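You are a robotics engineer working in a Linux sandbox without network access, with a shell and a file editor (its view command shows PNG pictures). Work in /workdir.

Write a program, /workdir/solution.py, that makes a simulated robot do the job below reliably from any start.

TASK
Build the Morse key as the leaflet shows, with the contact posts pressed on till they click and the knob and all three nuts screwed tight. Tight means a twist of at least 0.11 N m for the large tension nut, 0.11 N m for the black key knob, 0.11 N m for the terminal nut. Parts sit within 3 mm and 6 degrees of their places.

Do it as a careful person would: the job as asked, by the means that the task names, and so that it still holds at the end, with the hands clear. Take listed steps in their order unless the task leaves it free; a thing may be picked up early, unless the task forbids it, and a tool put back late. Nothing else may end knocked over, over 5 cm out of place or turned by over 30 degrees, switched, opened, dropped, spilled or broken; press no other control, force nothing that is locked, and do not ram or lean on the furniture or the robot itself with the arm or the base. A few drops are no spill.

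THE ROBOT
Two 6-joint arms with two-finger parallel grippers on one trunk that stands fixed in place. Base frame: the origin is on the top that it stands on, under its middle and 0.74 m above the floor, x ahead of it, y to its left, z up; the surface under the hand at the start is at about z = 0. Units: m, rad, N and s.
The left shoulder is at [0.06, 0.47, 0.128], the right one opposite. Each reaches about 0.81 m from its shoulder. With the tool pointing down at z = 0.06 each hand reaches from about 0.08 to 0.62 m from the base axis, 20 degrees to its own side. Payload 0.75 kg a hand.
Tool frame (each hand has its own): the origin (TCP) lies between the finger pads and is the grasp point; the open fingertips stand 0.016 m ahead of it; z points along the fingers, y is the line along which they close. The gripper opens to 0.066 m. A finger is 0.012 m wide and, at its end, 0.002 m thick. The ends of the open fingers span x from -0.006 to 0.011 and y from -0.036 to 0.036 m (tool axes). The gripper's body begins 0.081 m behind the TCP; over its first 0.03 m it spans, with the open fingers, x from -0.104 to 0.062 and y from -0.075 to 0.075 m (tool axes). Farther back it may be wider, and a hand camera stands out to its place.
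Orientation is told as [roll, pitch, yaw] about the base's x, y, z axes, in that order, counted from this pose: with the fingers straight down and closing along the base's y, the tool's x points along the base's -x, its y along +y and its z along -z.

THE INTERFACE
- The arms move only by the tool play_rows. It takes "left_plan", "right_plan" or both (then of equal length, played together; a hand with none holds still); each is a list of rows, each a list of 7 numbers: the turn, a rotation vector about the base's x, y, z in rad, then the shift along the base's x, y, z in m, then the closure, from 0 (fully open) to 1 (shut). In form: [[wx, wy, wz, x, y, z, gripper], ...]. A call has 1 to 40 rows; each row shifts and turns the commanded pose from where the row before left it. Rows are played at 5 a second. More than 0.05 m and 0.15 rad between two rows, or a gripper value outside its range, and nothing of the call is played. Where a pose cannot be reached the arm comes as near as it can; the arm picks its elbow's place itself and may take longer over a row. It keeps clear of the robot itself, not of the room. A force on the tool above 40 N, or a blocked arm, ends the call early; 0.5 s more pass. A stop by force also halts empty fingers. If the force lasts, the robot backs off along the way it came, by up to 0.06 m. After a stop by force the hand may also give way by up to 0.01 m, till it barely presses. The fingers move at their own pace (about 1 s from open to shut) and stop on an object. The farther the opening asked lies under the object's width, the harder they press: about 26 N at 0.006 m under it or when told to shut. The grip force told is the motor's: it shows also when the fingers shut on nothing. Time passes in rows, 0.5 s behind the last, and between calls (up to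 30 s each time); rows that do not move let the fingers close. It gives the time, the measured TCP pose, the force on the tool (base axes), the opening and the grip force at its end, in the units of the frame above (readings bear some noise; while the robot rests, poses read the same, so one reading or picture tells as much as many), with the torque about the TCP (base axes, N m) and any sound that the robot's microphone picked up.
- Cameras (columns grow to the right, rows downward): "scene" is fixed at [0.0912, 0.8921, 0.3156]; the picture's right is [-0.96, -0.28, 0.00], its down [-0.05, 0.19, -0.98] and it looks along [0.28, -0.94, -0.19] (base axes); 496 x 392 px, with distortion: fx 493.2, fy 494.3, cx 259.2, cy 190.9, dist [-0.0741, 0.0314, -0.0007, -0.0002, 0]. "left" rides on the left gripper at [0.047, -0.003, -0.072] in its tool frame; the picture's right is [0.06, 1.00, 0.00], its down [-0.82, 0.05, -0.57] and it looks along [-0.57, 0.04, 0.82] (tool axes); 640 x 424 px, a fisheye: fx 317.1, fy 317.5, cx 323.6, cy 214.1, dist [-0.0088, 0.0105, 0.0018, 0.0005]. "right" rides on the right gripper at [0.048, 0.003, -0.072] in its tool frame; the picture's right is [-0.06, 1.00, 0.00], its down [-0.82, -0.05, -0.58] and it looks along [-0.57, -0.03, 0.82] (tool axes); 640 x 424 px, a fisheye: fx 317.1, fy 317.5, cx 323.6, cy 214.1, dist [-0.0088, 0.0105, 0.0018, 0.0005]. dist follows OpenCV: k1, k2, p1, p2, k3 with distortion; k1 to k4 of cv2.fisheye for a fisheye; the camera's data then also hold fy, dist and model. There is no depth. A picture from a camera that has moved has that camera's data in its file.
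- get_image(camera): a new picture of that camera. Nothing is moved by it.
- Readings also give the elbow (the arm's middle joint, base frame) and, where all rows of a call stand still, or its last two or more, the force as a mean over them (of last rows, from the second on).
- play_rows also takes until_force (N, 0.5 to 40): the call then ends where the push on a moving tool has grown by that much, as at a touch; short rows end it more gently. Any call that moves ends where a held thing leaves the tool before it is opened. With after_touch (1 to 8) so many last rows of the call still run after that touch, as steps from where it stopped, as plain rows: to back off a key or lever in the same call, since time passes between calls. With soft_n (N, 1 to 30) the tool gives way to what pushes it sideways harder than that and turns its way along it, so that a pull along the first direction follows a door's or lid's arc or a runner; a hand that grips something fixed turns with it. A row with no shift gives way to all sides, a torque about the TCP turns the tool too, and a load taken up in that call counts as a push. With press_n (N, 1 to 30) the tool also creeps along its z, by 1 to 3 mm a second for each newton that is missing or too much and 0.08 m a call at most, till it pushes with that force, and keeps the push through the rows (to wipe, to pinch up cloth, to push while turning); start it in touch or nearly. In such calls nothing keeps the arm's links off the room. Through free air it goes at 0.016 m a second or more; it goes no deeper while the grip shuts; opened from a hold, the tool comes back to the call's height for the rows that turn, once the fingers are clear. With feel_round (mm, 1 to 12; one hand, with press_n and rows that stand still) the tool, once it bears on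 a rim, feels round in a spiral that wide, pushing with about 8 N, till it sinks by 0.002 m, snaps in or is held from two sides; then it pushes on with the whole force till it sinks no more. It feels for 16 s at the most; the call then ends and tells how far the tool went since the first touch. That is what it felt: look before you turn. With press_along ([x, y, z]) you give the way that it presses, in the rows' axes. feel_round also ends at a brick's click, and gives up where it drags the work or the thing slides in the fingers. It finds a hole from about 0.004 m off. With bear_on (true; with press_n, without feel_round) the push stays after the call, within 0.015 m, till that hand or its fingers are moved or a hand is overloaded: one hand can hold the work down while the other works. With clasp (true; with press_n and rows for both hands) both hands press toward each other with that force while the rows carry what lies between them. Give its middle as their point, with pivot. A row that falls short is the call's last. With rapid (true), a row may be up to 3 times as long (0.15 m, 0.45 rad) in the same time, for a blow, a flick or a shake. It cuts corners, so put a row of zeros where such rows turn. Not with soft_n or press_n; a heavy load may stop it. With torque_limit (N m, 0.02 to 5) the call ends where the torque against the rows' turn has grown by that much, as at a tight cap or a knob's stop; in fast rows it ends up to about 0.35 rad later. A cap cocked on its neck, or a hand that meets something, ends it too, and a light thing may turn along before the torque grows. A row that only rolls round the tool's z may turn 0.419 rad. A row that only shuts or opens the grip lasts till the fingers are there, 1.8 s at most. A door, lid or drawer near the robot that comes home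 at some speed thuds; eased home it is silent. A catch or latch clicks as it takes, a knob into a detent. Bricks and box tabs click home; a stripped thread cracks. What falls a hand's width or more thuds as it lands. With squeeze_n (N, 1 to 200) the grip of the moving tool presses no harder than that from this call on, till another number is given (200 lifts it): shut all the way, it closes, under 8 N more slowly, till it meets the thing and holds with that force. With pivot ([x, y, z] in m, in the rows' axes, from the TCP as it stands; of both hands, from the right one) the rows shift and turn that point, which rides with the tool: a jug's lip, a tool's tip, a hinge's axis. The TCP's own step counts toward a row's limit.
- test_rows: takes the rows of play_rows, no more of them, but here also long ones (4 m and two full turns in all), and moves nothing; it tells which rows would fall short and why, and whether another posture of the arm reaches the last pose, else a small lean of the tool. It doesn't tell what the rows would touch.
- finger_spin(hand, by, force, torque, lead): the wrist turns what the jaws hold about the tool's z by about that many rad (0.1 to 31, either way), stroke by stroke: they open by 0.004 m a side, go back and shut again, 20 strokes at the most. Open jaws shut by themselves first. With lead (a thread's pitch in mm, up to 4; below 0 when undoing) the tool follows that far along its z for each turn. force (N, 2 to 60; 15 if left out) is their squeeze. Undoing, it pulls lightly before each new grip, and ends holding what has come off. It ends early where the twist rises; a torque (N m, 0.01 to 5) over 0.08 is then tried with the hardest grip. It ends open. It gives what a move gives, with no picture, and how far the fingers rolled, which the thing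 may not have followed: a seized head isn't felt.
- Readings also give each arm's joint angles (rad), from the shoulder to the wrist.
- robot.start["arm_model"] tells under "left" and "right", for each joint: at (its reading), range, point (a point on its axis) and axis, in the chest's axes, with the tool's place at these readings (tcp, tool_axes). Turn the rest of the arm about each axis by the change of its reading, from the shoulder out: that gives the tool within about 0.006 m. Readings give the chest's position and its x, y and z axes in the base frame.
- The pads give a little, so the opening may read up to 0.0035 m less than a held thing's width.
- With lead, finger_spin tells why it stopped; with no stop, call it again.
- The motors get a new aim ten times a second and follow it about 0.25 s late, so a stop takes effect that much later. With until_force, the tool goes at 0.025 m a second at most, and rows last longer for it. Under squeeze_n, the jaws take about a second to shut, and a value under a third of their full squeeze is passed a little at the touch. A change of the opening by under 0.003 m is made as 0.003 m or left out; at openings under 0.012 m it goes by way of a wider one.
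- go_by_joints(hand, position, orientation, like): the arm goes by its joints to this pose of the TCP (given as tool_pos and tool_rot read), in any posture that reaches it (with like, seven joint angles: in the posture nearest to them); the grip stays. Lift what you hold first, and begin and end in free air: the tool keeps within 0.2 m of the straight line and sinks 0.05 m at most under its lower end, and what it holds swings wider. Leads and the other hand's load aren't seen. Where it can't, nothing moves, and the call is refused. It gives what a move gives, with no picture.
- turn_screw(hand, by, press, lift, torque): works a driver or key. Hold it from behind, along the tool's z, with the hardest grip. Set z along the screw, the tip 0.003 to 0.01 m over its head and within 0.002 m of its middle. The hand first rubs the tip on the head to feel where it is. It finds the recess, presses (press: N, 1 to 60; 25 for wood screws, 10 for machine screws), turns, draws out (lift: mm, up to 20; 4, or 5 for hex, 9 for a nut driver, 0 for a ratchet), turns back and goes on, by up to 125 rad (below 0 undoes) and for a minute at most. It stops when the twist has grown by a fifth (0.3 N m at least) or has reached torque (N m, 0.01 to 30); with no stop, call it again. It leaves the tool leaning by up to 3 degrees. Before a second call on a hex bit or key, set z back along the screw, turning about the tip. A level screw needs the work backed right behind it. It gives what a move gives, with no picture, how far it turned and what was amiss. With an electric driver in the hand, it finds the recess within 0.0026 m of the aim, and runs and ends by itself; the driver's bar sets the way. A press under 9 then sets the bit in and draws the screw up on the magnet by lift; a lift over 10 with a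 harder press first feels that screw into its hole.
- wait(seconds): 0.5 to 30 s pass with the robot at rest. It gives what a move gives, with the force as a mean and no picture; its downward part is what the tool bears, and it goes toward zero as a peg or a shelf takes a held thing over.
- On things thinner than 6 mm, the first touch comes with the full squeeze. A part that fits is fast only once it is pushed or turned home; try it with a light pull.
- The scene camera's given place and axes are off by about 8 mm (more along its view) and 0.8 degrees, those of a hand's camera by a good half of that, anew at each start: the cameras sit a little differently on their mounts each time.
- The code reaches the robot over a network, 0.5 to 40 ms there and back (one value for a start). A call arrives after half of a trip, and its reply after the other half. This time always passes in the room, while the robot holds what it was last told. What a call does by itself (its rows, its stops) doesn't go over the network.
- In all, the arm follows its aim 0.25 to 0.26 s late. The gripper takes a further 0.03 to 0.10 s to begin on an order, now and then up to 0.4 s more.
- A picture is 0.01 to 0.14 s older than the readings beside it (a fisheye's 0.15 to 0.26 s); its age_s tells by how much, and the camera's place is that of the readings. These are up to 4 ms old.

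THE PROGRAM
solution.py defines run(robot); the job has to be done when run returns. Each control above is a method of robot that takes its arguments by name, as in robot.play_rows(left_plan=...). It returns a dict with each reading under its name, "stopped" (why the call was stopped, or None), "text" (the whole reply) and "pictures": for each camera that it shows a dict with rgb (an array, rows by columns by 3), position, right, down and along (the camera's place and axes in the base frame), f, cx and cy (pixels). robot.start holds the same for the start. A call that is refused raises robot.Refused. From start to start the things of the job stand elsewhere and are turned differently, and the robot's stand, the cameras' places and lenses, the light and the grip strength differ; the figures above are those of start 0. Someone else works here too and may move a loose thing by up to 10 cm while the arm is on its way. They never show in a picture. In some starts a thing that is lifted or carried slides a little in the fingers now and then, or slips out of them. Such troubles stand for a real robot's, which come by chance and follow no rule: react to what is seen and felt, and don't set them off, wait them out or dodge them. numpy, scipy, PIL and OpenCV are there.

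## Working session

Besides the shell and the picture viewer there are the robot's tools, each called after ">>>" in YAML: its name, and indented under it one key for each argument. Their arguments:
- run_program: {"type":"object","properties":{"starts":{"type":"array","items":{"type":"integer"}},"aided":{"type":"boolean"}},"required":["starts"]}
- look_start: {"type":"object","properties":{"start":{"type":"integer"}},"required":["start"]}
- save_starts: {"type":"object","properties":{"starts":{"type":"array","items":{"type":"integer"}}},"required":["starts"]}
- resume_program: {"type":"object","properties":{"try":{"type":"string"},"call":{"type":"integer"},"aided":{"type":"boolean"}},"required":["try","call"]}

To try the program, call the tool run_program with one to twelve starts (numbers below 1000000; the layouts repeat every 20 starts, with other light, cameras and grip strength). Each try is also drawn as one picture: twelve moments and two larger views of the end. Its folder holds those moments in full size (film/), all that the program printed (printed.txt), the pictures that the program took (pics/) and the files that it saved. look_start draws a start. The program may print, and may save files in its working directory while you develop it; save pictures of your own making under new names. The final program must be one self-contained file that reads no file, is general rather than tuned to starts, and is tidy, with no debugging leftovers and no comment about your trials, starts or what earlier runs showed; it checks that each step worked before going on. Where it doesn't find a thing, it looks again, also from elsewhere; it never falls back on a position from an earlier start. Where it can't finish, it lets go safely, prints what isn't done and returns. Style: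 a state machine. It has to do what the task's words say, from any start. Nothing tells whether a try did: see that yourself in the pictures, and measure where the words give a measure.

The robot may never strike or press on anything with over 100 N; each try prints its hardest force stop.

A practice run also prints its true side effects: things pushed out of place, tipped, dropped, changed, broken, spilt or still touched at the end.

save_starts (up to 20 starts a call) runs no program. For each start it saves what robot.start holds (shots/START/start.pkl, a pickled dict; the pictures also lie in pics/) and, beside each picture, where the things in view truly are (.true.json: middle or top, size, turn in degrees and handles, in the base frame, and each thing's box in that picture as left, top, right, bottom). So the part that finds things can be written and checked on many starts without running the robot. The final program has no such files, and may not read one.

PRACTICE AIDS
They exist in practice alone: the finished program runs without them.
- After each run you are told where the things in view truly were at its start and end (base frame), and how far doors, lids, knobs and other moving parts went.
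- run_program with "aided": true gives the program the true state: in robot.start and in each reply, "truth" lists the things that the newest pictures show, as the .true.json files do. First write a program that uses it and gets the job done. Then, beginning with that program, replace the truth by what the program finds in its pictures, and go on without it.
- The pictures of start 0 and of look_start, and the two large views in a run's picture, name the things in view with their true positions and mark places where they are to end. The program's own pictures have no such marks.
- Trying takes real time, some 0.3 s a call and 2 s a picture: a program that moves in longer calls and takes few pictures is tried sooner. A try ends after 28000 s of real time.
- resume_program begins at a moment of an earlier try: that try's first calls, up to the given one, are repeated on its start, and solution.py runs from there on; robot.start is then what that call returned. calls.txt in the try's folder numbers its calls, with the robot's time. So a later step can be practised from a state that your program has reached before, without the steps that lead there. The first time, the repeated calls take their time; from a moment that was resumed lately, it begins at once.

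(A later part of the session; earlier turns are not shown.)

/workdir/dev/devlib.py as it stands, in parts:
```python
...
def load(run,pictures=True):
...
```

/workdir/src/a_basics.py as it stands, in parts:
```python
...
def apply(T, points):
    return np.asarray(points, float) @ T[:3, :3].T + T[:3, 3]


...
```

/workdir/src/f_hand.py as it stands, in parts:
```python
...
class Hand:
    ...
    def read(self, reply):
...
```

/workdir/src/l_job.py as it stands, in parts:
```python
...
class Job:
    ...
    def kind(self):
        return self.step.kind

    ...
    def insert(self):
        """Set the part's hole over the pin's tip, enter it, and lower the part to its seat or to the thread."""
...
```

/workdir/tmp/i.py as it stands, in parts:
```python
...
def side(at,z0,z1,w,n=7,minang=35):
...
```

>>> run_program:
  starts: [1,2,3]
  aided: true

```text
start 1: the program ran to its end; ended at 252 s after 231 calls; force stops 0; side effects: none; picture: runs/020_start1/film.png
truly, at the start (base frame, m): brass bearing cradle middle [0.438, 0.136, 0.027], turned 74.0 degrees; coil spring middle [0.297, -0.236, 0.02], turned 11.0 degrees; brass key lever middle [0.388, -0.361, 0.022], turned -32.0 degrees; white bush middle [0.165, -0.109, 0.007], turned 104.0 degrees; brown finger plate middle [0.38, -0.31, 0.02], turned -90.0 degrees; green collar middle [0.398, 0.213, 0.015], turned -169.0 degrees; red collar middle [0.199, -0.28, 0.015], turned -31.0 degrees; contact post middle [0.433, -0.002, 0.017], turned -95.0 degrees; contact post middle [0.472, 0.018, 0.007], turned -135.0 degrees; large tension nut middle [0.292, -0.185, 0.017], turned 28.0 degrees; black key knob middle [0.29, -0.31, 0.024], turned -90.0 degrees; terminal nut middle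 [0.193, -0.031, 0.017], turned -147.0 degrees; terminal nut middle [0.217, 0.188, 0.017], turned 117.0 degrees; morse key base middle [0.32, -0.07, 0.043], turned -90.0 degrees; beige job board middle [0.32, -0.07, 0.012], turned -90.0 degrees; morse key leaflet middle [0.589, -0.074, 0.133], turned -90.0 degrees
truly, at the end (base frame, m): brass bearing cradle middle [0.438, 0.136, 0.027], turned 74.0 degrees; coil spring middle [0.297, -0.236, 0.02], turned 11.0 degrees; brass key lever middle [0.388, -0.361, 0.022], turned -32.0 degrees; white bush middle [0.165, -0.109, 0.007], turned 104.0 degrees; brown finger plate middle [0.38, -0.31, 0.02], turned -90.0 degrees; green collar middle [0.398, 0.213, 0.015], turned -169.0 degrees; red collar middle [0.378, -0.108, 0.035], turned -38.0 degrees; contact post middle [0.433, -0.002, 0.017], turned -95.0 degrees; contact post middle [0.472, 0.018, 0.007], turned -135.0 degrees; large tension nut middle [0.292, -0.185, 0.017], turned 28.0 degrees; black key knob middle [0.29, -0.31, 0.024], turned -90.0 degrees; terminal nut middle [0.378, -0.108, 0.05], turned 177.0 degrees; terminal nut middle [0.217, 0.188, 0.017], turned 117.0 degrees; duster middle [0.302, 0.401, 0.018], its own corners [[0.232, 0.376, 0.001], [0.18, 0.428, 0.007], [0.45, 0.406, 0.001], [0.328, 0.286, 0.001]], 28% lying open; morse key base middle [0.32, -0.07, 0.043], turned -90.0 degrees; beige job board middle [0.32, -0.07, 0.012], turned -90.0 degrees
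Not done: terminal nut, contact post, contact post, coil spring, brass bearing cradle, green collar, terminal nut, brass key lever, brown finger plate, white bush, large tension nut, black key knob (the terminal nut could not be made tight).
end done 1 END sim 252 real 510 cpu 23 mem 253

start 2: the program ran to its end; ended at 219 s after 132 calls; force stops 0; side effects: none; picture: runs/020_start2/film.png
truly, at the start (base frame, m): brass bearing cradle middle [0.45, 0.123, 0.027], turned -101.0 degrees; coil spring middle [0.286, -0.168, 0.02], turned -158.0 degrees; brass key lever middle [0.432, -0.36, 0.022], turned 156.0 degrees; white bush middle [0.336, 0.2, 0.014], turned -172.0 degrees; brown finger plate middle [0.38, -0.31, 0.02], turned -90.0 degrees; green collar middle [0.158, 0.031, 0.005], turned 67.0 degrees; red collar middle [0.22, -0.162, 0.015], turned 47.0 degrees; contact post middle [0.433, -0.032, 0.017], turned -68.0 degrees; contact post middle [0.417, -0.258, 0.017], turned 10.0 degrees; large tension nut middle [0.282, 0.071, 0.017], turned -166.0 degrees; black key knob middle [0.31, -0.317, 0.024], turned -54.0 degrees; terminal nut middle [0.201, 0.096, 0.017], turned 60.0 degrees; terminal nut middle [0.237, 0.165, 0.017], turned -36.0 degrees; morse key base middle [0.32, -0.07, 0.043], turned -90.0 degrees; beige job board middle [0.32, -0.07, 0.012], turned -90.0 degrees; duster middle [0.302, 0.401, 0.018], its own corners [[0.232, 0.376, 0.001], [0.18, 0.428, 0.007], [0.45, 0.406, 0.001], [0.328, 0.286, 0.001]], 28% lying open
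truly, at the end (base frame, m): brass bearing cradle middle [0.334, -0.07, 0.045], turned -90.0 degrees; coil spring middle [0.306, -0.07, 0.038], turned -142.0 degrees; brass key lever middle [0.312, -0.069, 0.06], turned -91.0 degrees; white bush middle [0.336, 0.2, 0.014], turned -172.0 degrees; brown finger plate middle [0.251, -0.068, 0.059], turned -71.0 degrees; green collar middle [0.158, 0.031, 0.005], turned 67.0 degrees; red collar middle [0.22, -0.162, 0.015], turned 47.0 degrees; contact post middle [0.433, -0.032, 0.017], turned -68.0 degrees; contact post middle [0.417, -0.258, 0.017], turned 10.0 degrees; large tension nut middle [0.282, 0.071, 0.017], turned -166.0 degrees; black key knob middle [0.31, -0.317, 0.024], turned -54.0 degrees; terminal nut middle [0.201, 0.096, 0.017], turned 60.0 degrees; terminal nut middle [0.237, 0.165, 0.017], turned -36.0 degrees; morse key base middle [0.32, -0.07, 0.043], turned -90.0 degrees; beige job board middle [0.32, -0.07, 0.012], turned -90.0 degrees; duster middle [0.302, 0.401, 0.018], its own corners [[0.232, 0.376, 0.001], [0.18, 0.428, 0.007], [0.45, 0.406, 0.001], [0.328, 0.286, 0.001]], 28% lying open
halt done 4 CHOOSE sim 219 real 375 cpu 22 mem 253

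start 3: the program ran to its end; ended at 261 s after 207 calls; force stops 0; side effects: none; picture: runs/020_start3/film.png
truly, at the start (base frame, m): brass bearing cradle middle [0.494, -0.047, 0.027], turned 51.0 degrees; coil spring middle [0.344, -0.171, 0.02], turned 153.0 degrees; brass key lever middle [0.362, -0.245, 0.03], turned -90.0 degrees; white bush middle [0.465, 0.181, 0.014], turned -20.0 degrees; brown finger plate middle [0.43, -0.31, 0.02], turned -90.0 degrees; green collar middle [0.469, 0.241, 0.007], turned 1.0 degrees; red collar middle [0.269, -0.235, 0.015], turned -69.0 degrees; contact post middle [0.486, -0.099, 0.017], turned 67.0 degrees; contact post middle [0.489, -0.189, 0.017], turned -121.0 degrees; large tension nut middle [0.38, -0.175, 0.017], turned -90.0 degrees; black key knob middle [0.34, -0.31, 0.024], turned -90.0 degrees; terminal nut middle [0.301, 0.073, 0.017], turned -54.0 degrees; terminal nut middle [0.236, -0.015, 0.017], turned 100.0 degrees; morse key base middle [0.37, -0.07, 0.043], turned -90.0 degrees; beige job board middle [0.37, -0.07, 0.012], turned -90.0 degrees; morse key leaflet middle [0.638, -0.04, 0.133], turned -91.0 degrees
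truly, at the end (base frame, m): brass bearing cradle middle [0.495, -0.046, 0.027], turned 51.0 degrees; coil spring middle [0.345, -0.17, 0.02], turned 153.0 degrees; brass key lever middle [0.363, -0.244, 0.03], turned -90.0 degrees; white bush middle [0.466, 0.182, 0.014], turned -20.0 degrees; brown finger plate middle [0.431, -0.309, 0.02], turned -90.0 degrees; green collar middle [0.469, 0.241, 0.007], turned 1.0 degrees; red collar middle [0.27, -0.234, 0.015], turned -69.0 degrees; contact post middle [0.329, -0.068, 0.038], turned -117.0 degrees; contact post middle [0.49, -0.188, 0.017], turned -121.0 degrees; large tension nut middle [0.381, -0.174, 0.017], turned -90.0 degrees; black key knob middle [0.341, -0.309, 0.024], turned -90.0 degrees; terminal nut middle [0.302, 0.074, 0.017], turned -54.0 degrees; terminal nut middle [0.237, -0.014, 0.017], turned 100.0 degrees; morse key base middle [0.371, -0.068, 0.043], turned -90.0 degrees; beige job board middle [0.371, -0.068, 0.012], turned -90.0 degrees; duster middle [0.352, 0.401, 0.018], its own corners [[0.282, 0.376, 0.001], [0.23, 0.428, 0.007], [0.5, 0.407, 0.001], [0.378, 0.286, 0.001]], 28% lying open
halt done 0 PRESS sim 261 real 549 cpu 25 mem 253
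```

```bash
cd /workdir; cut -c1-230 runs/020_start2/trace.txt; cut -c1-230 runs/020_start3/trace.txt | head -90
```

```text
LOCATE spring call 0 sim 0 real 0 cpu 1
   !!1 head pan, tilt: [-0.091, 1.042]
   !!2 head pan, tilt: [-0.091, 1.042]
   #4 reg True [-2.2 2.3 2.2 7.5 1.5 4.0] base [1.2 -2.8 0.2]
   #4 reg True [1.2 0.4 -1.2 -17.0 -9.4 -1.2] base [0.6 -1.7 -0.0]
SURVEY spring call 4 sim 4 real 7 cpu 1
   !!5 head pan, tilt: [-0.091, 1.042]
   !!6 head pan, tilt: [-0.091, 1.042]
   !!8 head pan, tilt: [-0.091, 1.042]
   !!10 head pan, tilt: [-0.091, 1.042]
   !!12 head pan, tilt: [-0.091, 1.042]
   !!14 head pan, tilt: [-0.091, 1.042]
   !!16 head pan, tilt: [-0.091, 1.042]
   !!18 head pan, tilt: [-0.091, 1.042]
   !!19 head pan, tilt: [-0.091, 1.042]
   !!21 head pan, tilt: [-0.091, 1.042]
   !!23 head pan, tilt: [-0.091, 1.042]
   !!25 head pan, tilt: [-0.091, 1.042]
   !!27 head pan, tilt: [-0.091, 1.042]
   !!29 head pan, tilt: [-0.091, 1.042]
   stock 1 lever 1.00 [115 -288]; cradle 1.11 [134 194]; plate 1.17 [61 -241]; knob 0.91 [-7 -252]; tnut 1.19 [-37 141]; post 0.80 [113 38]; nut 0.99 [-84 236]; post 0.77 [97 -189]; nut 1.07 [-119 166]; bush 1.11 [16 270]; green 1
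INSPECT spring call 30 sim 39 real 86 cpu 15
   !!31 head pan, tilt: [-0.091, 1.042]
   #32 reg True [0.1 0.1 -0.1 1.7 0.8 1.5] base [0.1 -0.7 -0.0]
   !!33 head pan, tilt: [-0.091, 1.042]
   #34 reg True [-0.1 -0.1 0.1 -1.1 -0.6 -0.0] base [0.1 -0.7 -0.0]
   review True spring 0.98 post 0.67 nut 0.51 bush 0.36 knob -1.00 [-33.9 -99.7 19.9] t0 d-34 true [-34 -98 20] t0 y-158
PLAN spring call 34 sim 66 real 115 cpu 16
   plan Rfit 1.0(0,0>0)
PICK spring call 34 sim 66 real 115 cpu 16
   !!35 head pan, tilt: [-0.091, 1.042]
   #36 reg True [0.0 -0.2 0.2 -0.5 -0.5 -0.7] base [0.1 -0.7 -0.0]
   confirm 0.93 [-34.3 -100.4 19.7] t0 d-146 by [-0.4 -0.6 -0.2] true [-34 -98 20] t0 y-158
   !!37 head pan, tilt: [-0.091, 1.042]
   !!38 head pan, tilt: [-0.091, 1.042]
   settle True 1 [-0.2 0.2 -0.1 -0.0 -0.5 0.4]
   !!39 head pan, tilt: [-0.091, 1.042]
   grip 10.5 24.3
   !!40 head pan, tilt: [-0.091, 1.042]
CARRY spring call 40 sim 74 real 125 cpu 16
   !!41 head pan, tilt: [-0.091, 1.042]
   held 0.59 [-0.1 -2.7 0.0 -2.0 0.0 0.5] gap 10.5 [-12.3 0.1 95.0] t3 d-122 true [-13 1 96] t0 y-141
   #42 reg True [-0.1 -0.0 -0.1 -0.7 0.9 0.3] base [0.1 -0.7 -0.0]
INSERT spring call 42 sim 76 real 131 cpu 16
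   !!43 head pan, tilt: [-0.091, 1.042]
   !!44 head pan, tilt: [-0.091, 1.042]
   settle True 1 [0.2 -0.1 -0.2 -0.1 0.2 0.7]
   held 0.60 [0.0 0.3 0.0 -0.2 -0.1 0.4] gap 10.5 [-14.0 -0.4 88.5] t0 d36 true [-14 0 89] t2 y-141
   #45 reg True [-0.0 -0.0 0.0 -0.1 0.3 -0.3] base [0.1 -0.7 -0.0]
   !!46 head pan, tilt: [-0.091, 1.042]
   settle True 1 [-0.2 0.1 -0.1 0.0 0.1 0.4]
   !!47 head pan, tilt: [-0.091, 1.042]
   lower True 1 [-0.2 0.2 -0.1 -0.0 0.7 -0.3] F [2.4, 3.8, 5.5] 
   !!48 head pan, tilt: [-0.091, 1.042]
   lower True 1 [-0.1 0.2 -0.1 0.5 1.2 0.5] F [1.8, 3.7, 6.0] 
   !!49 head pan, tilt: [-0.091, 1.042]
   !!50 head pan, tilt: [-0.091, 1.042]
   !!51 head pan, tilt: [-0.091, 1.042]
CHECK spring call 51 sim 88 real 150 cpu 17
   !!52 head pan, tilt: [-0.091, 1.042]
   #53 reg True [-0.1 -0.1 0.2 0.3 0.0 -0.5] base [0.5 -1.4 0.1]
   fit spring 0.73 [2.4 -1.7 0.0 0.5 1.0 -1.8] [-13.5 -0.9 36.6] t3 d-126 true [-14 0 38] t0 y-142
INSPECT cradle call 53 sim 90 real 155 cpu 17
   !!54 head pan, tilt: [-0.091, 1.042]
   !!55 head pan, tilt: [-0.091, 1.042]
   #56 reg True [0.3 0.2 0.2 -0.3 1.2 -1.0] base [0.2 -2.2 0.1]
   !!57 head pan, tilt: [-0.091, 1.042]
   #58 reg True [-0.1 0.0 -0.0 -0.1 -0.4 -0.2] base [0.2 -2.1 0.1]
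   review True cradle 1.13 tnut 0.40 lever -1.00 [129.8 192.8 26.5] t0 d-11 true [130 193 27] t0 y-101
PLAN cradle call 58 sim 104 real 174 cpu 19
   plan Lfit 2.6(0,-17>-18)
PICK cradle call 58 sim 104 real 174 cpu 19
   !!59 head pan, tilt: [-0.091, 1.042]
   #60 reg True [0.4 0.1 0.1 -0.5 -2.3 -1.4] base [-0.2 -1.6 0.1]
   confirm 1.12 [129.4 192.0 26.3] t0 d169 by [-0.4 -0.8 -0.2] true [130 193 27] t0 y-101
   !!61 head pan, tilt: [-0.091, 1.042]
   !!62 head pan, tilt: [-0.091, 1.042]
   !!63 head pan, tilt: [-0.091, 1.042]
   !!64 head pan, tilt: [-0.091, 1.042]
   !!65 head pan, tilt: [-0.091, 1.042]
   !!66 head pan, tilt: [-0.091, 1.042]
   !!67 head pan, tilt: [-0.091, 1.042]
   !!68 head pan, tilt: [-0.091, 1.042]
   settle False 7 [-0.2 0.2 -0.2 0.1 -0.6 0.9]
   !!69 head pan, tilt: [-0.091, 1.042]
   grip 29.7 23.8
   !!70 head pan, tilt: [-0.091, 1.042]
CARRY cradle call 70 sim 122 real 197 cpu 19
   !!71 head pan, tilt: [-0.091, 1.042]
   held 0.64 [0.3 -0.3 -0.1 0.1 0.0 0.2] gap 29.7 [16.1 -3.2 67.2] t0 d-180 true [16 -3 68] t0 y-90
   #72 reg True [0.1 0.1 0.2 0.5 -1.3 1.6] base [-0.3 -1.4 0.0]
INSERT cradle call 72 sim 126 real 206 cpu 19
   !!73 head pan, tilt: [-0.091, 1.042]
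   settle True 0 [0.3 0.3 -0.0 0.0 -0.1 -0.5]
   held 0.65 [-0.1 0.2 -0.1 0.0 -0.0 -0.0] gap 29.7 [14.0 -1.6 58.0] t0 d-180 true [14 0 58] t0 y-90
   #74 reg True [0.1 -0.0 0.0 0.0 -0.3 0.1] base [-0.4 -1.3 -0.0]
   settle True 0 [0.2 0.1 0.0 0.3 -0.3 0.1]
   !!75 head pan, tilt: [-0.091, 1.042]
   lower True 1 [-0.0 -0.3 0.1 0.2 0.7 0.3] F [11.0, -32.7, -0.1] 
   !!76 head pan, tilt: [-0.091, 1.042]
   lower True 1 [-0.2 -0.4 -0.0 0.4 0.9 0.2] F [7.0, -23.8, 11.5] 
   !!77 head pan, tilt: [-0.091, 1.042]
   !!78 head pan, tilt: [-0.091, 1.042]
   !!79 head pan, tilt: [-0.091, 1.042]
CHECK cradle call 79 sim 134 real 224 cpu 19
   !!80 head pan, tilt: [-0.091, 1.042]
   #81 reg True [0.1 0.1 -0.1 -0.4 -0.2 -0.4] base [-1.3 -0.6 -0.0]
   fit cradle 0.69 [0.0 0.6 0.1 -0.1 0.1 -0.9] [12.9 -0.6 44.0] t1 d-180 true [14 0 45] t0 y-90
INSPECT lever call 81 sim 136 real 229 cpu 19
   !!82 head pan, tilt: [-0.091, 1.042]
   !!83 head pan, tilt: [-0.091, 1.042]
   #84 reg True [0.2 0.1 -0.1 -0.7 -1.3 0.3] base [-1.2 -0.7 0.0]
   !!85 head pan, tilt: [-0.091, 1.042]
   #86 reg True [0.1 -0.2 -0.0 1.0 0.3 0.5] base [-1.2 -0.6 0.0]
   review True lever 1.08 tnut 0.34 [112.2 -289.8 22.0] t0 d-114 true [112 -290 22] t0 y156
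PLAN lever call 86 sim 154 real 254 cpu 20
   plan Rfit 0.4(0,0>0)
PICK lever call 86 sim 154 real 254 cpu 20
   !!87 head pan, tilt: [-0.091, 1.042]
   #88 reg False [0.0 0.0 0.0 0.0 0.0 0.0] base [-1.2 -0.6 0.0]
   confirm 1.07 [112.2 -289.7 22.0] t0 d-114 by [-0.0 0.1 0.0] true [112 -290 22] t0 y156
   !!89 head pan, tilt: [-0.091, 1.042]
   !!90 head pan, tilt: [-0.091, 1.042]
   settle True 1 [-0.5 0.2 0.3 -0.3 -0.6 -0.3]
   !!91 head pan, tilt: [-0.091, 1.042]
   grip 11.8 23.7
   !!92 head pan, tilt: [-0.091, 1.042]
CARRY lever call 92 sim 163 real 268 cpu 21
   !!93 head pan, tilt: [-0.091, 1.042]
   held 0.70 [-0.8 -0.2 0.1 -0.1 -0.0 0.7] gap 11.8 [-8.7 0.3 96.0] t1 d-0 true [-9 2 96] t0 y-90
   #94 reg True [0.1 0.0 0.0 -0.7 0.2 0.5] base [-0.8 -0.8 0.0]
INSERT lever call 94 sim 168 real 277 cpu 21
   !!95 head pan, tilt: [-0.091, 1.042]
   settle True 0 [0.1 0.2 -0.0 -0.8 0.2 1.5]
   held 0.69 [-0.4 0.0 -0.0 0.1 0.0 -0.1] gap 11.8 [-9.2 -0.6 91.9] t1 d0 true [-9 0 91] t1 y-90
   #96 reg True [0.0 -0.1 -0.0 -0.2 0.0 0.1] base [-0.7 -0.8 0.0]
   !!97 head pan, tilt: [-0.091, 1.042]
   !!98 head pan, tilt: [-0.091, 1.042]
   !!99 head pan, tilt: [-0.091, 1.042]
   !!100 head pan, tilt: [-0.091, 1.042]
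   !!101 head pan, tilt: [-0.091, 1.042]
   settle True 5 [0.3 -0.1 0.1 0.2 -0.4 0.7]
   !!102 head pan, tilt: [-0.091, 1.042]
   lower True 1 [0.4 -0.2 0.1 0.7 0.8 0.5] F [2.5, 2.9, 3.9] 
   !!103 head pan, tilt: [-0.091, 1.042]
   !!104 head pan, tilt: [-0.091, 1.042]
   lower True 2 [0.5 -0.2 0.0 0.3 1.1 0.2] F [3.7, 4.3, 2.7] 
   !!105 head pan, tilt: [-0.091, 1.042]
   !!106 head pan, tilt: [-0.091, 1.042]
   !!107 head pan, tilt: [-0.091, 1.042]
CHECK lever call 107 sim 183 real 307 cpu 21
   !!108 head pan, tilt: [-0.091, 1.042]
   #109 reg True [-0.0 -0.1 0.0 -0.2 0.2 -0.2] base [0.3 -0.5 0.1]
   fit lever 0.68 [-0.0 0.1 -0.5 0.2 1.4 0.3] [-7.0 0.8 60.6] t0 d-0 true [-8 1 60] t1 y-90
INSPECT plate call 109 sim 186 real 313 cpu 21
   !!110 head pan, tilt: [-0.091, 1.042]
   #111 reg True [-0.0 -0.0 -0.1 0.3 0.1 0.9] base [0.3 -0.5 0.1]
   !!112 head pan, tilt: [-0.091, 1.042]
   #113 reg True [0.0 0.4 0.1 1.7 0.9 0.1] base [0.3 0.0 0.1]
   review True plate 1.00 [60.5 -240.1 20.2] t0 d60 true [60 -240 20] t0 y-90
PLAN plate call 113 sim 196 real 327 cpu 21
   plan Rfit 0.0(0,0>0)
PICK plate call 113 sim 196 real 327 cpu 22
   !!114 head pan, tilt: [-0.091, 1.042]
   #115 reg True [0.1 -0.1 -0.0 0.4 0.4 0.2] base [0.3 -0.0 0.1]
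   confirm 1.12 [60.8 -239.8 20.2] t0 d-161 by [0.3 0.2 0.1] true [60 -240 20] t0 y-90
   !!116 head pan, tilt: [-0.091, 1.042]
   !!117 head pan, tilt: [-0.091, 1.042]
   !!118 head pan, tilt: [-0.091, 1.042]
   settle True 2 [0.0 0.1 0.2 0.0 0.6 0.6]
   !!119 head pan, tilt: [-0.091, 1.042]
   grip 39.0 24.0
   !!120 head pan, tilt: [-0.091, 1.042]
CARRY plate call 120 sim 205 real 342 cpu 22
   !!121 head pan, tilt: [-0.091, 1.042]
   held 0.69 [-0.3 -0.9 -0.1 -0.5 -0.1 -0.4] gap 39.0 [-67.4 2.5 86.5] t1 d-106 true [-68 4 86] t1 y-71
   #122 reg True [-0.0 0.0 0.0 0.1 1.1 0.1] base [0.5 -0.4 0.1]
   fit lever 0.17 [-0.0 0.0 -0.9 0.3 1.0 0.0] [-6.4 2.0 60.7] t0 d-1 true [-8 1 60] t1 y-90
INSERT plate call 122 sim 208 real 350 cpu 22
   !!123 head pan, tilt: [-0.091, 1.042]
   settle True 0 [0.0 -0.0 -0.0 -0.2 0.7 0.1]
   held 0.70 [-0.2 0.1 -0.2 0.0 0.0 -0.1] gap 39.0 [-69.2 2.1 78.0] t0 d-4 true [-69 3 77] t1 y-71
   #124 reg True [-0.0 0.0 -0.0 0.1 -0.0 -0.1] base [0.6 -0.4 0.0]
   fit lever 0.31 [0.0 -0.0 0.6 0.0 -0.3 -0.0] [-6.6 0.7 60.6] t0 d0 true [-8 1 60] t1 y-90
   !!125 head pan, tilt: [-0.091, 1.042]
   settle True 1 [-0.0 0.1 -0.0 0.0 0.2 0.3]
   !!126 head pan, tilt: [-0.091, 1.042]
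   lower True 1 [0.0 -0.1 -0.1 -0.5 -0.7 0.7] F [1.6, 3.2, 5.6] 
   !!127 head pan, tilt: [-0.091, 1.042]
   lower True 1 [0.0 0.1 -0.1 -0.2 -0.2 0.1] F [0.6, 3.2, 5.7] 
   !!128 head pan, tilt: [-0.091, 1.042]
   !!129 head pan, tilt: [-0.091, 1.042]
   !!130 head pan, tilt: [-0.091, 1.042]
CHECK plate call 130 sim 217 real 371 cpu 22
   !!131 head pan, tilt: [-0.091, 1.042]
   #132 reg True [-0.1 -0.3 0.1 -0.1 0.2 -0.8] base [0.8 -1.1 0.0]
   fit lever 0.64 [0.0 -0.6 0.0 -1.1 -1.2 -0.0] [-7.6 -0.9 60.6] t0 d-0 true [-8 1 60] t1 y-91
   fit plate 0.75 [-0.4 -0.5 -0.0 0.8 0.7 -0.6] [-69.1 0.3 59.4] t1 d159 true [-69 2 59] t1 y-71
halt done 4 CHOOSE sim 219 real 375 cpu 22 mem 253
LOCATE post call 0 sim 0 real 0 cpu 1
   #4 reg True [0.1 -1.0 1.0 -15.2 -28.2 -2.4] base [1.4 -2.5 0.3]
   #4 reg True [4.3 0.7 0.8 24.1 -2.9 1.3] base [0.8 -1.0 0.1]
SURVEY post call 4 sim 4 real 8 cpu 1
   stock 1 lever 1.04 [-6 -176]; cradle 1.15 [125 23]; knob 0.55 [-239 -347]; plate 1.19 [62 -242]; knob 0.93 [-28 -245]; tnut 1.20 [11 -106]; post 0.93 [116 -30]; post 0.81 [121 -118]; nut 1.01 [-67 142]; green 1.02 [100 311]; bu
INSPECT post call 30 sim 38 real 90 cpu 21
   #32 reg True [-0.2 0.1 -0.5 -0.7 0.1 -0.1] base [0.2 -0.5 0.1]
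   #34 reg True [0.2 0.2 0.1 0.4 0.5 0.3] base [0.2 -0.5 0.1]
   review True post 0.90 nut 0.72 spring 0.63 bush 0.40 knob 0.15 [116.3 -29.9 17.0] t90 d66 true [116 -29 17] t91 y67
PLAN post call 34 sim 70 real 123 cpu 22
   plan Rlay 18.3(0,5>6)@50,-81
PICK post call 34 sim 70 real 123 cpu 22
   #36 reg True [0.2 -0.0 -0.1 -0.6 0.1 -0.4] base [0.2 -0.5 0.1]
   confirm 0.80 [116.4 -30.0 16.8] t90 d67 by [0.2 -0.2 -0.1] true [116 -29 17] t91 y67
   settle True 1 [0.6 -0.1 0.1 0.0 -0.4 0.1]
   grip 13.3 23.8
CARRY post call 40 sim 76 real 132 cpu 22
   held 0.69 [-0.1 1.1 -0.5 -0.0 -0.0 0.7] gap 13.3 [56.3 -88.3 26.7] t91 d-59 true [56 -86 27] t90 y37
   #42 reg True [-0.1 -0.6 0.1 -0.5 1.1 -0.0] base [0.2 -0.5 0.1]
SET_DOWN post call 42 sim 82 real 142 cpu 22
   settle True 1 [0.1 0.0 -0.2 0.3 1.4 -0.0]
   lower True 1 [-0.1 0.2 0.2 -0.7 0.2 -0.2] F [6.6, 8.0, 10.2] 
INSPECT post call 48 sim 88 real 159 cpu 22
   #50 reg True [-0.0 0.3 0.1 0.4 -0.5 -0.5] base [0.2 -0.5 0.1]
   #52 reg True [-0.0 -0.2 -0.0 0.1 0.8 1.4] base [0.2 -0.5 0.1]
   review True post 0.93 spring 0.66 nut 0.63 bush 0.38 knob -1.00 [55.5 -90.3 17.0] t90 d-60 true [55 -89 17] t91 y-60
PLAN post call 52 sim 101 real 174 cpu 23
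   plan Rstand 9.4(0,-42>48)@56,-90
PICK post call 52 sim 101 real 174 cpu 23
   #54 reg True [-0.2 0.2 0.3 0.2 0.2 -0.2] base [0.2 -0.5 0.1]
   confirm 0.59 [57.7 -89.7 17.1] t90 d-62 by [2.4 0.7 0.1] true [55 -89 17] t91 y-60
   settle True 1 [-0.1 0.1 -0.2 0.5 -0.0 0.2]
   grip 12.9 24.3
CARRY post call 58 sim 110 real 188 cpu 23
   held 0.73 [-0.6 -1.1 0.7 -0.3 -0.0 -0.6] gap 12.9 [57.8 -90.5 32.5] t1 d4 true [56 -89 32] t1 y-79
   #60 reg False [0.0 0.0 0.0 0.0 0.0 0.0] base [0.2 -0.5 0.1]
SET_DOWN post call 60 sim 117 real 201 cpu 23
   settle True 0 [0.0 -0.2 0.3 -0.0 1.6 0.9]
   lower True 1 [0.2 -0.0 -0.0 -0.3 -0.4 0.7] F [-0.5, 0.7, 6.0] 
PLAN post call 65 sim 123 real 211 cpu 23
   plan Rfit 0.1(0,0>0)
PICK post call 65 sim 123 real 211 cpu 23
   #67 reg True [0.1 -0.1 0.0 -0.3 -0.7 0.4] base [0.2 -0.5 0.1]
   confirm 0.91 [54.9 -90.9 20.1] t0 d52 by [-0.8 -0.6 0.1] true [54 -89 20] t0 y-79
   settle True 3 [-0.0 -0.6 0.1 0.5 -0.6 0.3]
   grip 12.5 23.7
CARRY post call 73 sim 134 real 226 cpu 24
   held 0.70 [-0.2 -0.1 -0.1 -0.1 -0.0 -0.7] gap 12.5 [-43.1 -0.5 57.4] t0 d-124 true [-43 2 58] t0 y-119
   #75 reg True [0.1 -0.1 -0.1 -0.3 1.5 0.6] base [0.2 -0.5 0.1]
INSERT post call 75 sim 137 real 234 cpu 24
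   settle True 0 [0.1 0.0 0.1 -0.4 -0.1 -0.7]
   held 0.72 [-0.1 -0.0 -0.1 0.1 0.0 -0.1] gap 12.5 [-42.5 -0.6 48.4] t0 d-86 true [-42 0 48] t0 y-119
   #77 reg True [-0.0 -0.0 0.0 -0.0 -0.1 -0.1] base [0.2 -0.5 0.1]
   settle True 0 [0.1 -0.0 0.3 -0.4 -0.2 -0.1]
   lower True 1 [0.1 -0.0 0.3 0.2 0.0 -0.8] F [1.9, 3.5, 5.6] 
   lower True 2 [0.2 0.0 0.1 0.4 0.2 0.9] F [-3.9, -7.2, 8.9] 
PRESS post call 80 sim 141 real 247 cpu 24
   lower False 5 [0.3 -0.1 0.4 0.8 0.4 -0.1] F [-1.4, -3.7, 13.6] 
   SETBACK the contact post did not click
PRESS post call 88 sim 149 real 264 cpu 24
   grip 0.0 19.0
   #90 reg True [-0.0 0.1 -0.0 0.2 0.0 0.3] base [0.4 -0.5 0.1]
   settle True 1 [0.1 -0.1 0.0 -0.3 0.1 -0.0]
   lower False 11 [1.1 -0.6 -0.3 0.5 2.0 -0.6] F [1.2, 2.8, 30.5] 
   SETBACK the contact post did not click
PRESS post call 104 sim 164 real 303 cpu 24
   grip 0.0 18.8
   #106 reg True [0.0 0.1 -0.0 0.2 -0.0 0.2] base [0.7 -0.2 -0.0]
   settle True 1 [-0.0 -0.0 -0.1 0.4 -0.4 -0.7]
   !!112 heard: snap
   lower False 11 [1.1 -0.4 0.0 -0.6 0.8 -0.0] F [-1.7, -0.3, 30.6] 
   SETBACK the contact post did not click
PRESS post call 120 sim 179 real 341 cpu 24
   grip 0.0 19.1
   #122 reg True [0.0 0.0 -0.0 0.2 -0.1 0.3] base [0.8 -0.1 0.1]
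   settle True 2 [-0.1 0.2 0.0 -0.0 0.0 0.5]
   lower False 11 [1.3 -0.9 0.0 1.0 1.4 0.1] F [-2.6, -3.4, 31.3] 
   SETBACK the contact post did not click
PRESS post call 137 sim 195 real 384 cpu 24
   grip 0.0 18.9
   #139 reg True [-0.0 0.1 -0.0 0.2 0.0 0.2] base [1.1 0.1 -0.1]
   settle True 3 [-0.2 -0.3 0.2 0.3 0.3 0.8]
   lower False 11 [0.9 -0.6 -0.1 0.8 -0.1 0.2] F [-0.2, -3.0, 31.1] 
   SETBACK the contact post did not click
PRESS post call 155 sim 212 real 430 cpu 24
   grip 0.0 18.4
   #157 reg True [-0.0 0.0 -0.0 0.2 0.0 0.1] base [1.3 0.3 -0.1]
   settle True 2 [-0.1 0.1 -0.1 0.2 0.0 -0.3]
   lower False 11 [0.8 -0.7 0.0 0.6 0.8 0.1] F [-2.8, -2.9, 31.6] 
   SETBACK the contact post did not click
```

```bash
cd /workdir && cut -c1-200 runs/020_start1/trace.txt | grep -v " reg " | tail -n +4
```

```text
INSPECT red call 30 sim 38 real 87 cpu 19
   review True red 1.17 [-120.9 -211.1 14.9] t0 d-133 true [-121 -210 15] t0 y-31
PLAN red call 34 sim 67 real 116 cpu 19
   plan Rfit 0.0(0,0>0)
PICK red call 34 sim 67 real 117 cpu 20
   confirm 1.13 [-120.6 -210.8 14.8] t0 d-167 by [0.4 0.4 -0.1] true [-121 -210 15] t0 y-31
   settle True 1 [-0.4 0.3 0.1 0.4 0.4 -0.1]
   grip 13.9 24.9
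CARRY red call 40 sim 75 real 128 cpu 20
   held 0.70 [0.5 0.1 0.1 -0.3 -0.0 0.3] gap 13.9 [58.8 -38.3 67.1] t1 d124 true [59 -38 67] t1 y-38
INSERT red call 42 sim 78 real 133 cpu 20
   settle True 0 [0.2 0.1 0.1 0.5 -0.1 0.1]
   held 0.70 [0.4 -0.2 0.1 -0.2 -0.1 0.4] gap 13.9 [59.5 -38.9 58.4] t0 d-166 true [59 -38 59] t0 y-38
   settle False 7 [0.1 -0.3 0.1 0.2 -0.8 1.0]
   lower True 1 [0.2 -0.0 -0.3 -0.5 0.1 0.2] F [2.2, 2.2, 5.1] 
   lower True 1 [0.0 0.1 -0.1 0.0 -0.1 0.1] F [1.7, 1.8, 6.2] 
CHECK red call 56 sim 92 real 161 cpu 20
   fit red 0.75 [0.6 -0.5 -0.0 0.2 -0.4 -0.3] [59.9 -38.5 34.6] t1 d-132 true [58 -38 35] t0 y-38
INSPECT nut call 58 sim 94 real 165 cpu 20
   review True nut 1.01 post 0.70 spring 0.41 bush 0.34 knob 0.07 [-126.5 38.5 16.5] t0 d3 true [-127 39 17] t0 y-147
PLAN nut call 62 sim 105 real 182 cpu 22
   plan Rfit 0.0(0,0>0)
PICK nut call 62 sim 105 real 182 cpu 22
   confirm 1.05 [-126.7 38.5 16.7] t0 d-81 by [-0.2 -0.0 0.1] true [-127 39 17] t0 y-147
   settle True 2 [0.4 0.5 -0.2 0.2 -0.0 -0.3]
   grip 15.4 25.3
CARRY nut call 69 sim 113 real 194 cpu 22
   held 0.68 [0.2 1.0 0.1 0.2 0.0 -1.5] gap 15.4 [58.8 -39.5 68.7] t1 d64 true [59 -38 69] t0 y-166
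INSERT nut call 71 sim 116 real 200 cpu 22
   settle True 1 [0.3 -0.6 -0.1 0.2 0.6 -1.1]
   held 0.69 [-0.1 0.8 0.1 0.2 0.1 -0.3] gap 15.4 [60.4 -38.3 59.5] t0 d82 true [59 -37 58] t2 y-166
   settle True 0 [-0.3 -0.0 -0.1 0.3 0.4 -0.7]
   lower True 1 [-0.3 0.3 -0.1 -1.1 -0.4 -1.5] F [2.5, 1.7, 8.0] 
   lower True 1 [-0.3 0.3 -0.1 -1.0 -0.5 1.0] F [-5.0, -4.7, -3.0] 
SCREW nut call 78 sim 122 real 215 cpu 22
   fit nut 0.68 [-0.0 -0.1 -0.0 -1.5 0.3 0.1] [58.9 -38.5 51.8] t0 d176 true [57 -39 51] t0 y-166
   settle True 2 [0.4 -0.9 -0.2 -0.2 0.4 -0.3]
   grip 15.8 24.7
   !!85 right hand out of reach, approached as far as the arm can: row 1 (row 1: joint 6 at its end (1 is at the shoulder); short by 0.001 m and 0.07 rad)
   roll 5.59 tw -0.04 gap 15.8 [0.2 -0.1 0.1]
   !!86 right hand out of reach, approached as far as the arm can: row 1 (row 1: joint 6 at its end (1 is at the shoulder); short by 0.002 m and 0.209 rad)
   roll 5.85 tw -0.03 gap 15.8 [-0.2 0.2 0.0]
   !!87 right hand out of reach, approached as far as the arm can: row 1 (row 1: joint 6 at its end (1 is at the shoulder); short by 0.001 m and 0.209 rad)
   roll 5.86 tw -0.05 gap 15.8 [-0.0 0.1 0.0]
   !!88 right hand out of reach, approached as far as the arm can: row 1 (row 1: joint 6 at its end (1 is at the shoulder); short by 0.002 m and 0.209 rad)
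   roll 5.86 tw -0.01 gap 15.8 [-0.2 0.1 0.0]
   !!89 right hand out of reach, approached as far as the arm can: row 1 (row 1: joint 6 at its end (1 is at the shoulder); short by 0.002 m and 0.209 rad)
   roll 5.86 tw -0.02 gap 15.8 [-0.1 0.1 0.1]
   roll 1.68 tw 0.04 gap 15.8 [0.3 -0.4 0.1]
   twist 0.092 free -0.032
TIGHTEN nut call 94 sim 139 real 256 cpu 22
   fit nut 0.43 [0.0 0.5 -0.0 1.6 0.1 0.2] [60.6 -39.1 46.7] t1 d-1 true [58 -38 51] t0 y51
   settle False 7 [0.1 0.4 0.1 -1.2 0.6 -0.2]
   grip 15.5 24.4
   roll 0.41 tw -0.01 gap 15.5 [-0.4 -1.4 -0.5]
   twist 0.056 free -0.032
TIGHTEN nut call 110 sim 152 real 284 cpu 22
   fit nut 0.39 [0.0 0.4 -0.0 1.1 -0.9 0.2] [60.0 -39.8 46.7] t0 d-6 true [58 -38 51] t0 y27
   settle True 2 [-0.4 0.4 0.3 0.3 0.2 0.9]
   grip 15.5 24.9
   roll 0.41 tw 0.06 gap 15.5 [-1.2 -1.1 -0.8]
   twist 0.042 free -0.032
TIGHTEN nut call 121 sim 161 real 304 cpu 22
   fit nut 0.38 [0.3 0.2 0.0 1.1 -1.0 0.2] [59.8 -39.7 46.7] t0 d-56 true [58 -38 51] t0 y3
   settle True 3 [-0.7 0.5 0.2 0.4 -0.0 0.0]
   grip 15.5 24.5
   roll 0.41 tw 0.11 gap 15.5 [-1.7 -1.2 -0.3]
   twist 0.080 free -0.032
TIGHTEN nut call 133 sim 170 real 325 cpu 23
   fit nut 0.40 [0.4 0.1 0.0 0.6 -1.3 0.2] [59.4 -39.9 46.7] t0 d-74 true [58 -38 51] t0 y-21
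   settle True 4 [-1.2 0.8 0.0 0.2 0.1 0.4]
   grip 15.5 25.0
   roll 0.41 tw 0.03 gap 15.5 [-1.6 -0.8 -0.3]
   twist 0.032 free -0.032
TIGHTEN nut call 146 sim 180 real 351 cpu 23
   fit nut 0.42 [0.4 0.1 0.0 -0.1 -1.4 0.2] [58.6 -39.9 46.7] t0 d-72 true [58 -38 51] t0 y-44
   settle False 7 [-1.2 1.1 -0.1 1.2 0.5 -0.3]
   grip 15.5 24.7
   roll 0.41 tw 0.06 gap 15.5 [-1.9 -0.1 -0.2]
   twist 0.036 free -0.032
TIGHTEN nut call 162 sim 193 real 380 cpu 23
   fit nut 0.41 [0.5 0.0 0.0 -0.3 -1.2 0.2] [57.7 -39.3 46.7] t1 d-86 true [58 -38 51] t0 y-67
   settle False 7 [-1.2 0.9 0.2 1.1 0.2 1.1]
   grip 15.8 24.5
   roll 0.41 tw 0.06 gap 15.8 [-1.3 0.6 -0.2]
   twist 0.052 free -0.032
TIGHTEN nut call 178 sim 207 real 411 cpu 23
   fit nut 0.41 [0.5 -0.0 -0.0 -0.3 -1.1 0.2] [57.7 -39.1 46.7] t0 d-95 true [58 -38 51] t0 y-89
   settle True 1 [-1.0 1.1 -0.1 -0.2 0.5 -0.1]
   grip 15.5 25.3
   roll 0.41 tw 0.01 gap 15.5 [-1.5 -0.1 -0.3]
   twist 0.021 free -0.032
TIGHTEN nut call 188 sim 214 real 432 cpu 23
   fit nut 0.44 [0.5 0.0 -0.0 -0.3 -1.2 0.2] [57.5 -39.3 46.7] t0 d-89 true [58 -38 51] t0 y-112
   settle True 6 [-1.0 0.9 -0.0 -0.0 0.3 0.2]
   grip 15.8 25.1
   roll 0.41 tw 0.05 gap 15.8 [-1.4 0.5 -0.2]
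   twist 0.052 free -0.032
TIGHTEN nut call 203 sim 226 real 458 cpu 23
   fit nut 0.42 [0.5 0.1 0.0 -0.2 -1.2 0.2] [57.4 -39.1 46.7] t0 d-77 true [58 -38 50] t0 y-137
   settle True 5 [-1.2 0.5 0.2 0.4 0.0 0.5]
   grip 15.8 24.6
   roll 0.41 tw 0.02 gap 15.8 [-1.4 -0.0 -0.0]
   twist -0.010 free -0.032
TIGHTEN nut call 217 sim 237 real 480 cpu 23
   fit nut 0.43 [0.4 -0.1 -0.0 -0.2 -1.2 0.2] [57.5 -39.0 46.7] t0 d-98 true [58 -38 50] t0 y-160
   settle True 3 [-1.0 0.5 0.1 0.4 -0.1 0.7]
   grip 15.5 25.3
   roll 0.41 tw 0.06 gap 15.5 [-1.2 0.5 -0.3]
   twist 0.048 free -0.032
GIVE_UP nut call 229 sim 246 real 503 cpu 23
end done 1 END sim 252 real 510 cpu 23 mem 253
```

```bash
cd /workdir && cat > dev/calls.py <<'E'
"""calls.py run a b side: per-call true tool pose (by the nearest checkpoint's calibration)."""
import sys; sys.path.insert(0,'/workdir/dev')
from harness import *
def log(run):
    L=[]; fl=open('/workdir/runs/%s/log.pkl'%run,'rb')
    while True:
        try: L.append(pickle.load(fl))
        except Exception: return {e['n']:e for e in L}
def ck(run,n):
    fs=sorted(glob.glob('/workdir/runs/%s/ck/*.pkl'%run),key=os.path.getmtime); return restore([x for x in fs if int(os.path.basename(x)[:4])<=n][-1])
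def picture(run,L,n):
    (side,p),=L[n]['r']['pictures'].items(); fn=glob.glob('/workdir/runs/%s/pics/*%d_%s.png'%(run,n,side)); fn=[x for x in fn if int(os.path.basename(x).split('_')[0])==n][0]
    return side,dict(p,rgb=cv2.imread(fn)[...,::-1].copy())
if __name__=='__main__':
    run,a,b=sys.argv[1],int(sys.argv[2]),int(sys.argv[3]); L=log(run); job,ex=ck(run,a)
    for n in range(a,b+1):
        e=L[n]; r=e['r']
        if e['name']=='get_image':
            print(n,'pic',' '.join('%s t%d y%d z%s'%(f((np.array(t['centre'])-ex['kit'])*1e3,0),t['tilt'],t['yaw'],t['foot_top_z']) for t in r.get('truth',[]) if t['name']==job.kind.name)); continue
        (k,rows),=e['kw'].items(); h=[h for h in job.hands if k.startswith(h.side)][0]; h.read(r); S=np.sum(rows,0)
        print(n,h.side[0],len(rows),'cmd',f(S[3:6]*1e3),'tip',f(apply(h.tool,(.0032,0,.016))*1e3),'F',r[h.side+'_ft_force'],'tw %.2f gap %.1f q5 %.2f'%(h.twist,h.gap*1e3,h.q[5]),' '.join(l for l in r['text'].split('\n') if l.startswith(('heard','stopped'))))
E
python dev/calls.py 020_start3 77 122; ls runs/020_start3/pics | sed -n 40,46p
```

```text
77 pic [-42 0 48] t0 y-119 z[0.038, 0.058] [119 -119 17] t91 y-121 z[0.01, 0.024]
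78 r 5 cmd [-0.7 1.0 -6.6] tip [-43.7 -0.4 37.1] F [1.9, 3.5, 5.6] tw -0.01 gap 12.5 q5 0.93 
79 r 2 cmd [-1.3 1.0 -4.1] tip [-43.5 -0.2 34.9] F [0.4, 0.3, 8.6] tw -0.02 gap 12.5 q5 0.93 
80 r 2 cmd [-0.4 0.2 -2.1] tip [-43.4 -0.2 34.8] F [-3.9, -7.2, 8.9] tw -0.04 gap 12.5 q5 0.93 
81 r 2 cmd [1.0 0.6 5.6] tip [-43.5 -0.2 34.8] F [-5.2, -9.9, 3.0] tw -0.03 gap 12.5 q5 0.93 
82 r 2 cmd [-0.6 -0.8 -5.1] tip [-43.4 -0.2 34.8] F [2.2, 2.1, 10.0] tw 0.02 gap 12.5 q5 0.93 
83 r 2 cmd [-0.7 0.4 -2.0] tip [-43.2 -0.1 34.4] F [3.8, 2.6, 14.8] tw 0.01 gap 12.9 q5 0.93 
84 r 2 cmd [-0.3 0.2 -2.0] tip [-43.1 -0.1 34.3] F [-0.9, -3.0, 13.6] tw -0.03 gap 12.9 q5 0.92 
85 r 2 cmd [0.9 -0.6 -1.9] tip [-43.1 0.0 34.3] F [-1.4, -3.7, 13.6] tw -0.05 gap 12.9 q5 0.92 
86 r 2 cmd [3.1 1.8 19.7] tip [-43.1 0.0 34.5] F [-5.7, -7.1, -0.7] tw -0.04 gap 12.9 q5 0.91 
87 r 1 cmd [0.0 0.0 0.0] tip [-42.7 -0.2 34.7] F [-6.4, -8.6, -3.5] tw 0.02 gap 20.9 q5 0.91 
88 r 4 cmd [0.1 0.7 36.7] tip [-43.5 -0.5 58.4] F [-0.1, 0.1, -8.8] tw -0.05 gap 20.9 q5 0.92 
89 r 1 cmd [0.0 0.0 0.0] tip [-43.1 -0.1 60.2] F [1.4, 1.2, -6.1] tw 0.06 gap 0.0 q5 0.92 
90 pic [-42 1 39] t0 y-114 z[0.029, 0.049] [119 -119 17] t91 y-121 z[0.01, 0.024]
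91 r 2 cmd [0.5 -4.0 -28.7] tip [-42.5 0.3 54.5] F [1.6, 3.5, 5.5] tw -0.01 gap 0.0 q5 0.91 
92 r 2 cmd [0.5 2.2 11.7] tip [-42.4 -0.1 54.3] F [-2.6, -5.3, -4.3] tw 0.01 gap 0.0 q5 0.91 
93 r 3 cmd [-0.2 -2.4 -18.0] tip [-41.9 0.4 49.0] F [1.7, 2.9, 7.1] tw 0.03 gap 0.0 q5 0.92 
94 r 2 cmd [-0.4 0.3 -2.0] tip [-41.9 0.4 48.8] F [-5.2, -6.5, 5.8] tw -0.00 gap 0.0 q5 0.92 
95 r 2 cmd [-0.0 0.0 -2.0] tip [-41.9 0.4 48.6] F [-2.7, -3.6, 9.9] tw 0.01 gap 0.0 q5 0.92 
96 r 2 cmd [-0.0 0.0 -2.0] tip [-41.5 1.6 48.5] F [-0.5, 1.2, 12.9] tw -0.00 gap 0.0 q5 0.92 
97 r 2 cmd [1.0 -0.6 -1.9] tip [-41.5 1.9 48.3] F [1.4, 3.9, 17.5] tw 0.02 gap 0.0 q5 0.92 
98 r 2 cmd [-0.0 0.0 -2.0] tip [-41.5 2.1 48.0] F [2.1, 5.1, 21.9] tw -0.04 gap 0.0 q5 0.92 
99 r 2 cmd [-0.0 0.0 -2.0] tip [-41.4 2.0 47.9] F [1.1, 4.2, 24.1] tw -0.00 gap 0.0 q5 0.92 
100 r 2 cmd [-0.0 0.0 -1.9] tip [-41.3 2.1 47.8] F [0.0, 2.9, 24.7] tw 0.00 gap 0.0 q5 0.92 
101 r 2 cmd [-0.0 0.0 -1.9] tip [-41.4 2.1 47.8] F [-0.1, 3.0, 28.9] tw 0.01 gap 0.0 q5 0.92 
102 r 2 cmd [-0.0 0.0 -1.9] tip [-41.3 2.1 47.8] F [0.1, 4.6, 30.2] tw 0.02 gap 0.0 q5 0.92 
103 r 2 cmd [-0.0 0.0 -1.9] tip [-41.4 2.1 47.7] F [1.2, 2.8, 30.5] tw 0.00 gap 0.0 q5 0.92 
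104 r 5 cmd [1.1 4.3 68.0] tip [-41.9 0.6 72.8] F [-0.6, -0.7, -8.1] tw 0.06 gap 0.0 q5 0.92 
105 r 1 cmd [0.0 0.0 0.0] tip [-41.9 0.7 73.1] F [0.2, 0.2, -8.1] tw 0.02 gap 0.0 q5 0.92 
106 pic [-42 0 39] t0 y-114 z[0.029, 0.049] [119 -119 17] t91 y-121 z[0.01, 0.024]
107 r 5 cmd [-1.6 -3.0 -41.6] tip [-42.1 0.8 53.8] F [1.0, 3.3, 6.1] tw 0.00 gap 0.0 q5 0.92 
108 r 2 cmd [0.9 2.0 11.6] tip [-41.5 -0.1 53.5] F [4.2, 5.4, -0.2] tw 0.02 gap 0.0 q5 0.92 
109 r 3 cmd [-3.7 -0.3 -17.5] tip [-43.1 1.1 48.9] F [-3.7, -7.7, 3.5] tw -0.04 gap 0.0 q5 0.92 
110 r 2 cmd [5.0 -0.7 2.4] tip [-42.6 1.5 49.1] F [-12.0, -14.7, 1.0] tw -0.05 gap 0.0 q5 0.92 
111 r 2 cmd [-1.3 -1.8 -6.2] tip [-41.9 2.2 48.1] F [6.8, 11.4, 15.2] tw -0.05 gap 0.0 q5 0.92 
112 r 2 cmd [-1.2 -1.8 -1.9] tip [-42.5 0.9 47.6] F [1.7, 4.3, 14.4] tw -0.05 gap 0.0 q5 0.93 heard: snap
113 r 2 cmd [1.2 1.9 -2.0] tip [-42.5 1.1 48.2] F [1.4, 4.1, 18.3] tw -0.05 gap 0.0 q5 0.92 
114 r 2 cmd [-0.0 0.0 -1.9] tip [-42.5 1.1 48.1] F [1.9, 5.5, 20.6] tw -0.01 gap 0.0 q5 0.92 
115 r 2 cmd [-0.1 0.1 -1.9] tip [-42.5 1.1 48.2] F [0.6, 5.0, 22.0] tw 0.01 gap 0.0 q5 0.92 
116 r 2 cmd [0.1 -0.0 -1.9] tip [-42.4 1.1 48.2] F [-0.8, 3.0, 25.9] tw 0.00 gap 0.0 q5 0.92 
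117 r 2 cmd [-0.4 0.4 -1.8] tip [-42.4 1.2 48.2] F [-1.4, 2.0, 25.7] tw -0.02 gap 0.0 q5 0.92 
118 r 2 cmd [-1.1 0.8 -1.8] tip [-42.3 1.2 48.2] F [-3.5, -5.2, 25.9] tw -0.10 gap 0.0 q5 0.92 
119 r 2 cmd [1.5 -1.0 -1.8] tip [-42.3 1.3 48.2] F [-1.7, -0.3, 30.6] tw 0.07 gap 0.0 q5 0.92 
120 r 5 cmd [0.8 2.2 68.4] tip [-42.4 0.3 75.6] F [0.1, -0.8, -8.8] tw -0.02 gap 0.0 q5 0.92 
121 r 1 cmd [0.0 0.0 0.0] tip [-42.3 0.5 76.1] F [2.0, 3.3, -7.4] tw -0.02 gap 0.0 q5 0.92 
122 pic [-41 1 38] t0 y-115 z[0.028, 0.048] [119 -119 17] t91 y-121 z[0.01, 0.024]
044_right.png
052_right.json
052_right.png
062_right.json
062_right.png
065_right.json
065_right.png
```

```bash
cd /workdir && cat > solution.py <<'E'
import sys; sys.path.insert(0,'/workdir/dev')
from harness import *
def run(robot):
    if number() in (0,4,8,12,14,18): order=[2,3,8,9,10,11,12]; lib.FREE_MARGIN=26
    else: order=[0,1,4,6]
    main(robot,order,stop=len(order),minutes=32)
E
```

```text
(no output)
```

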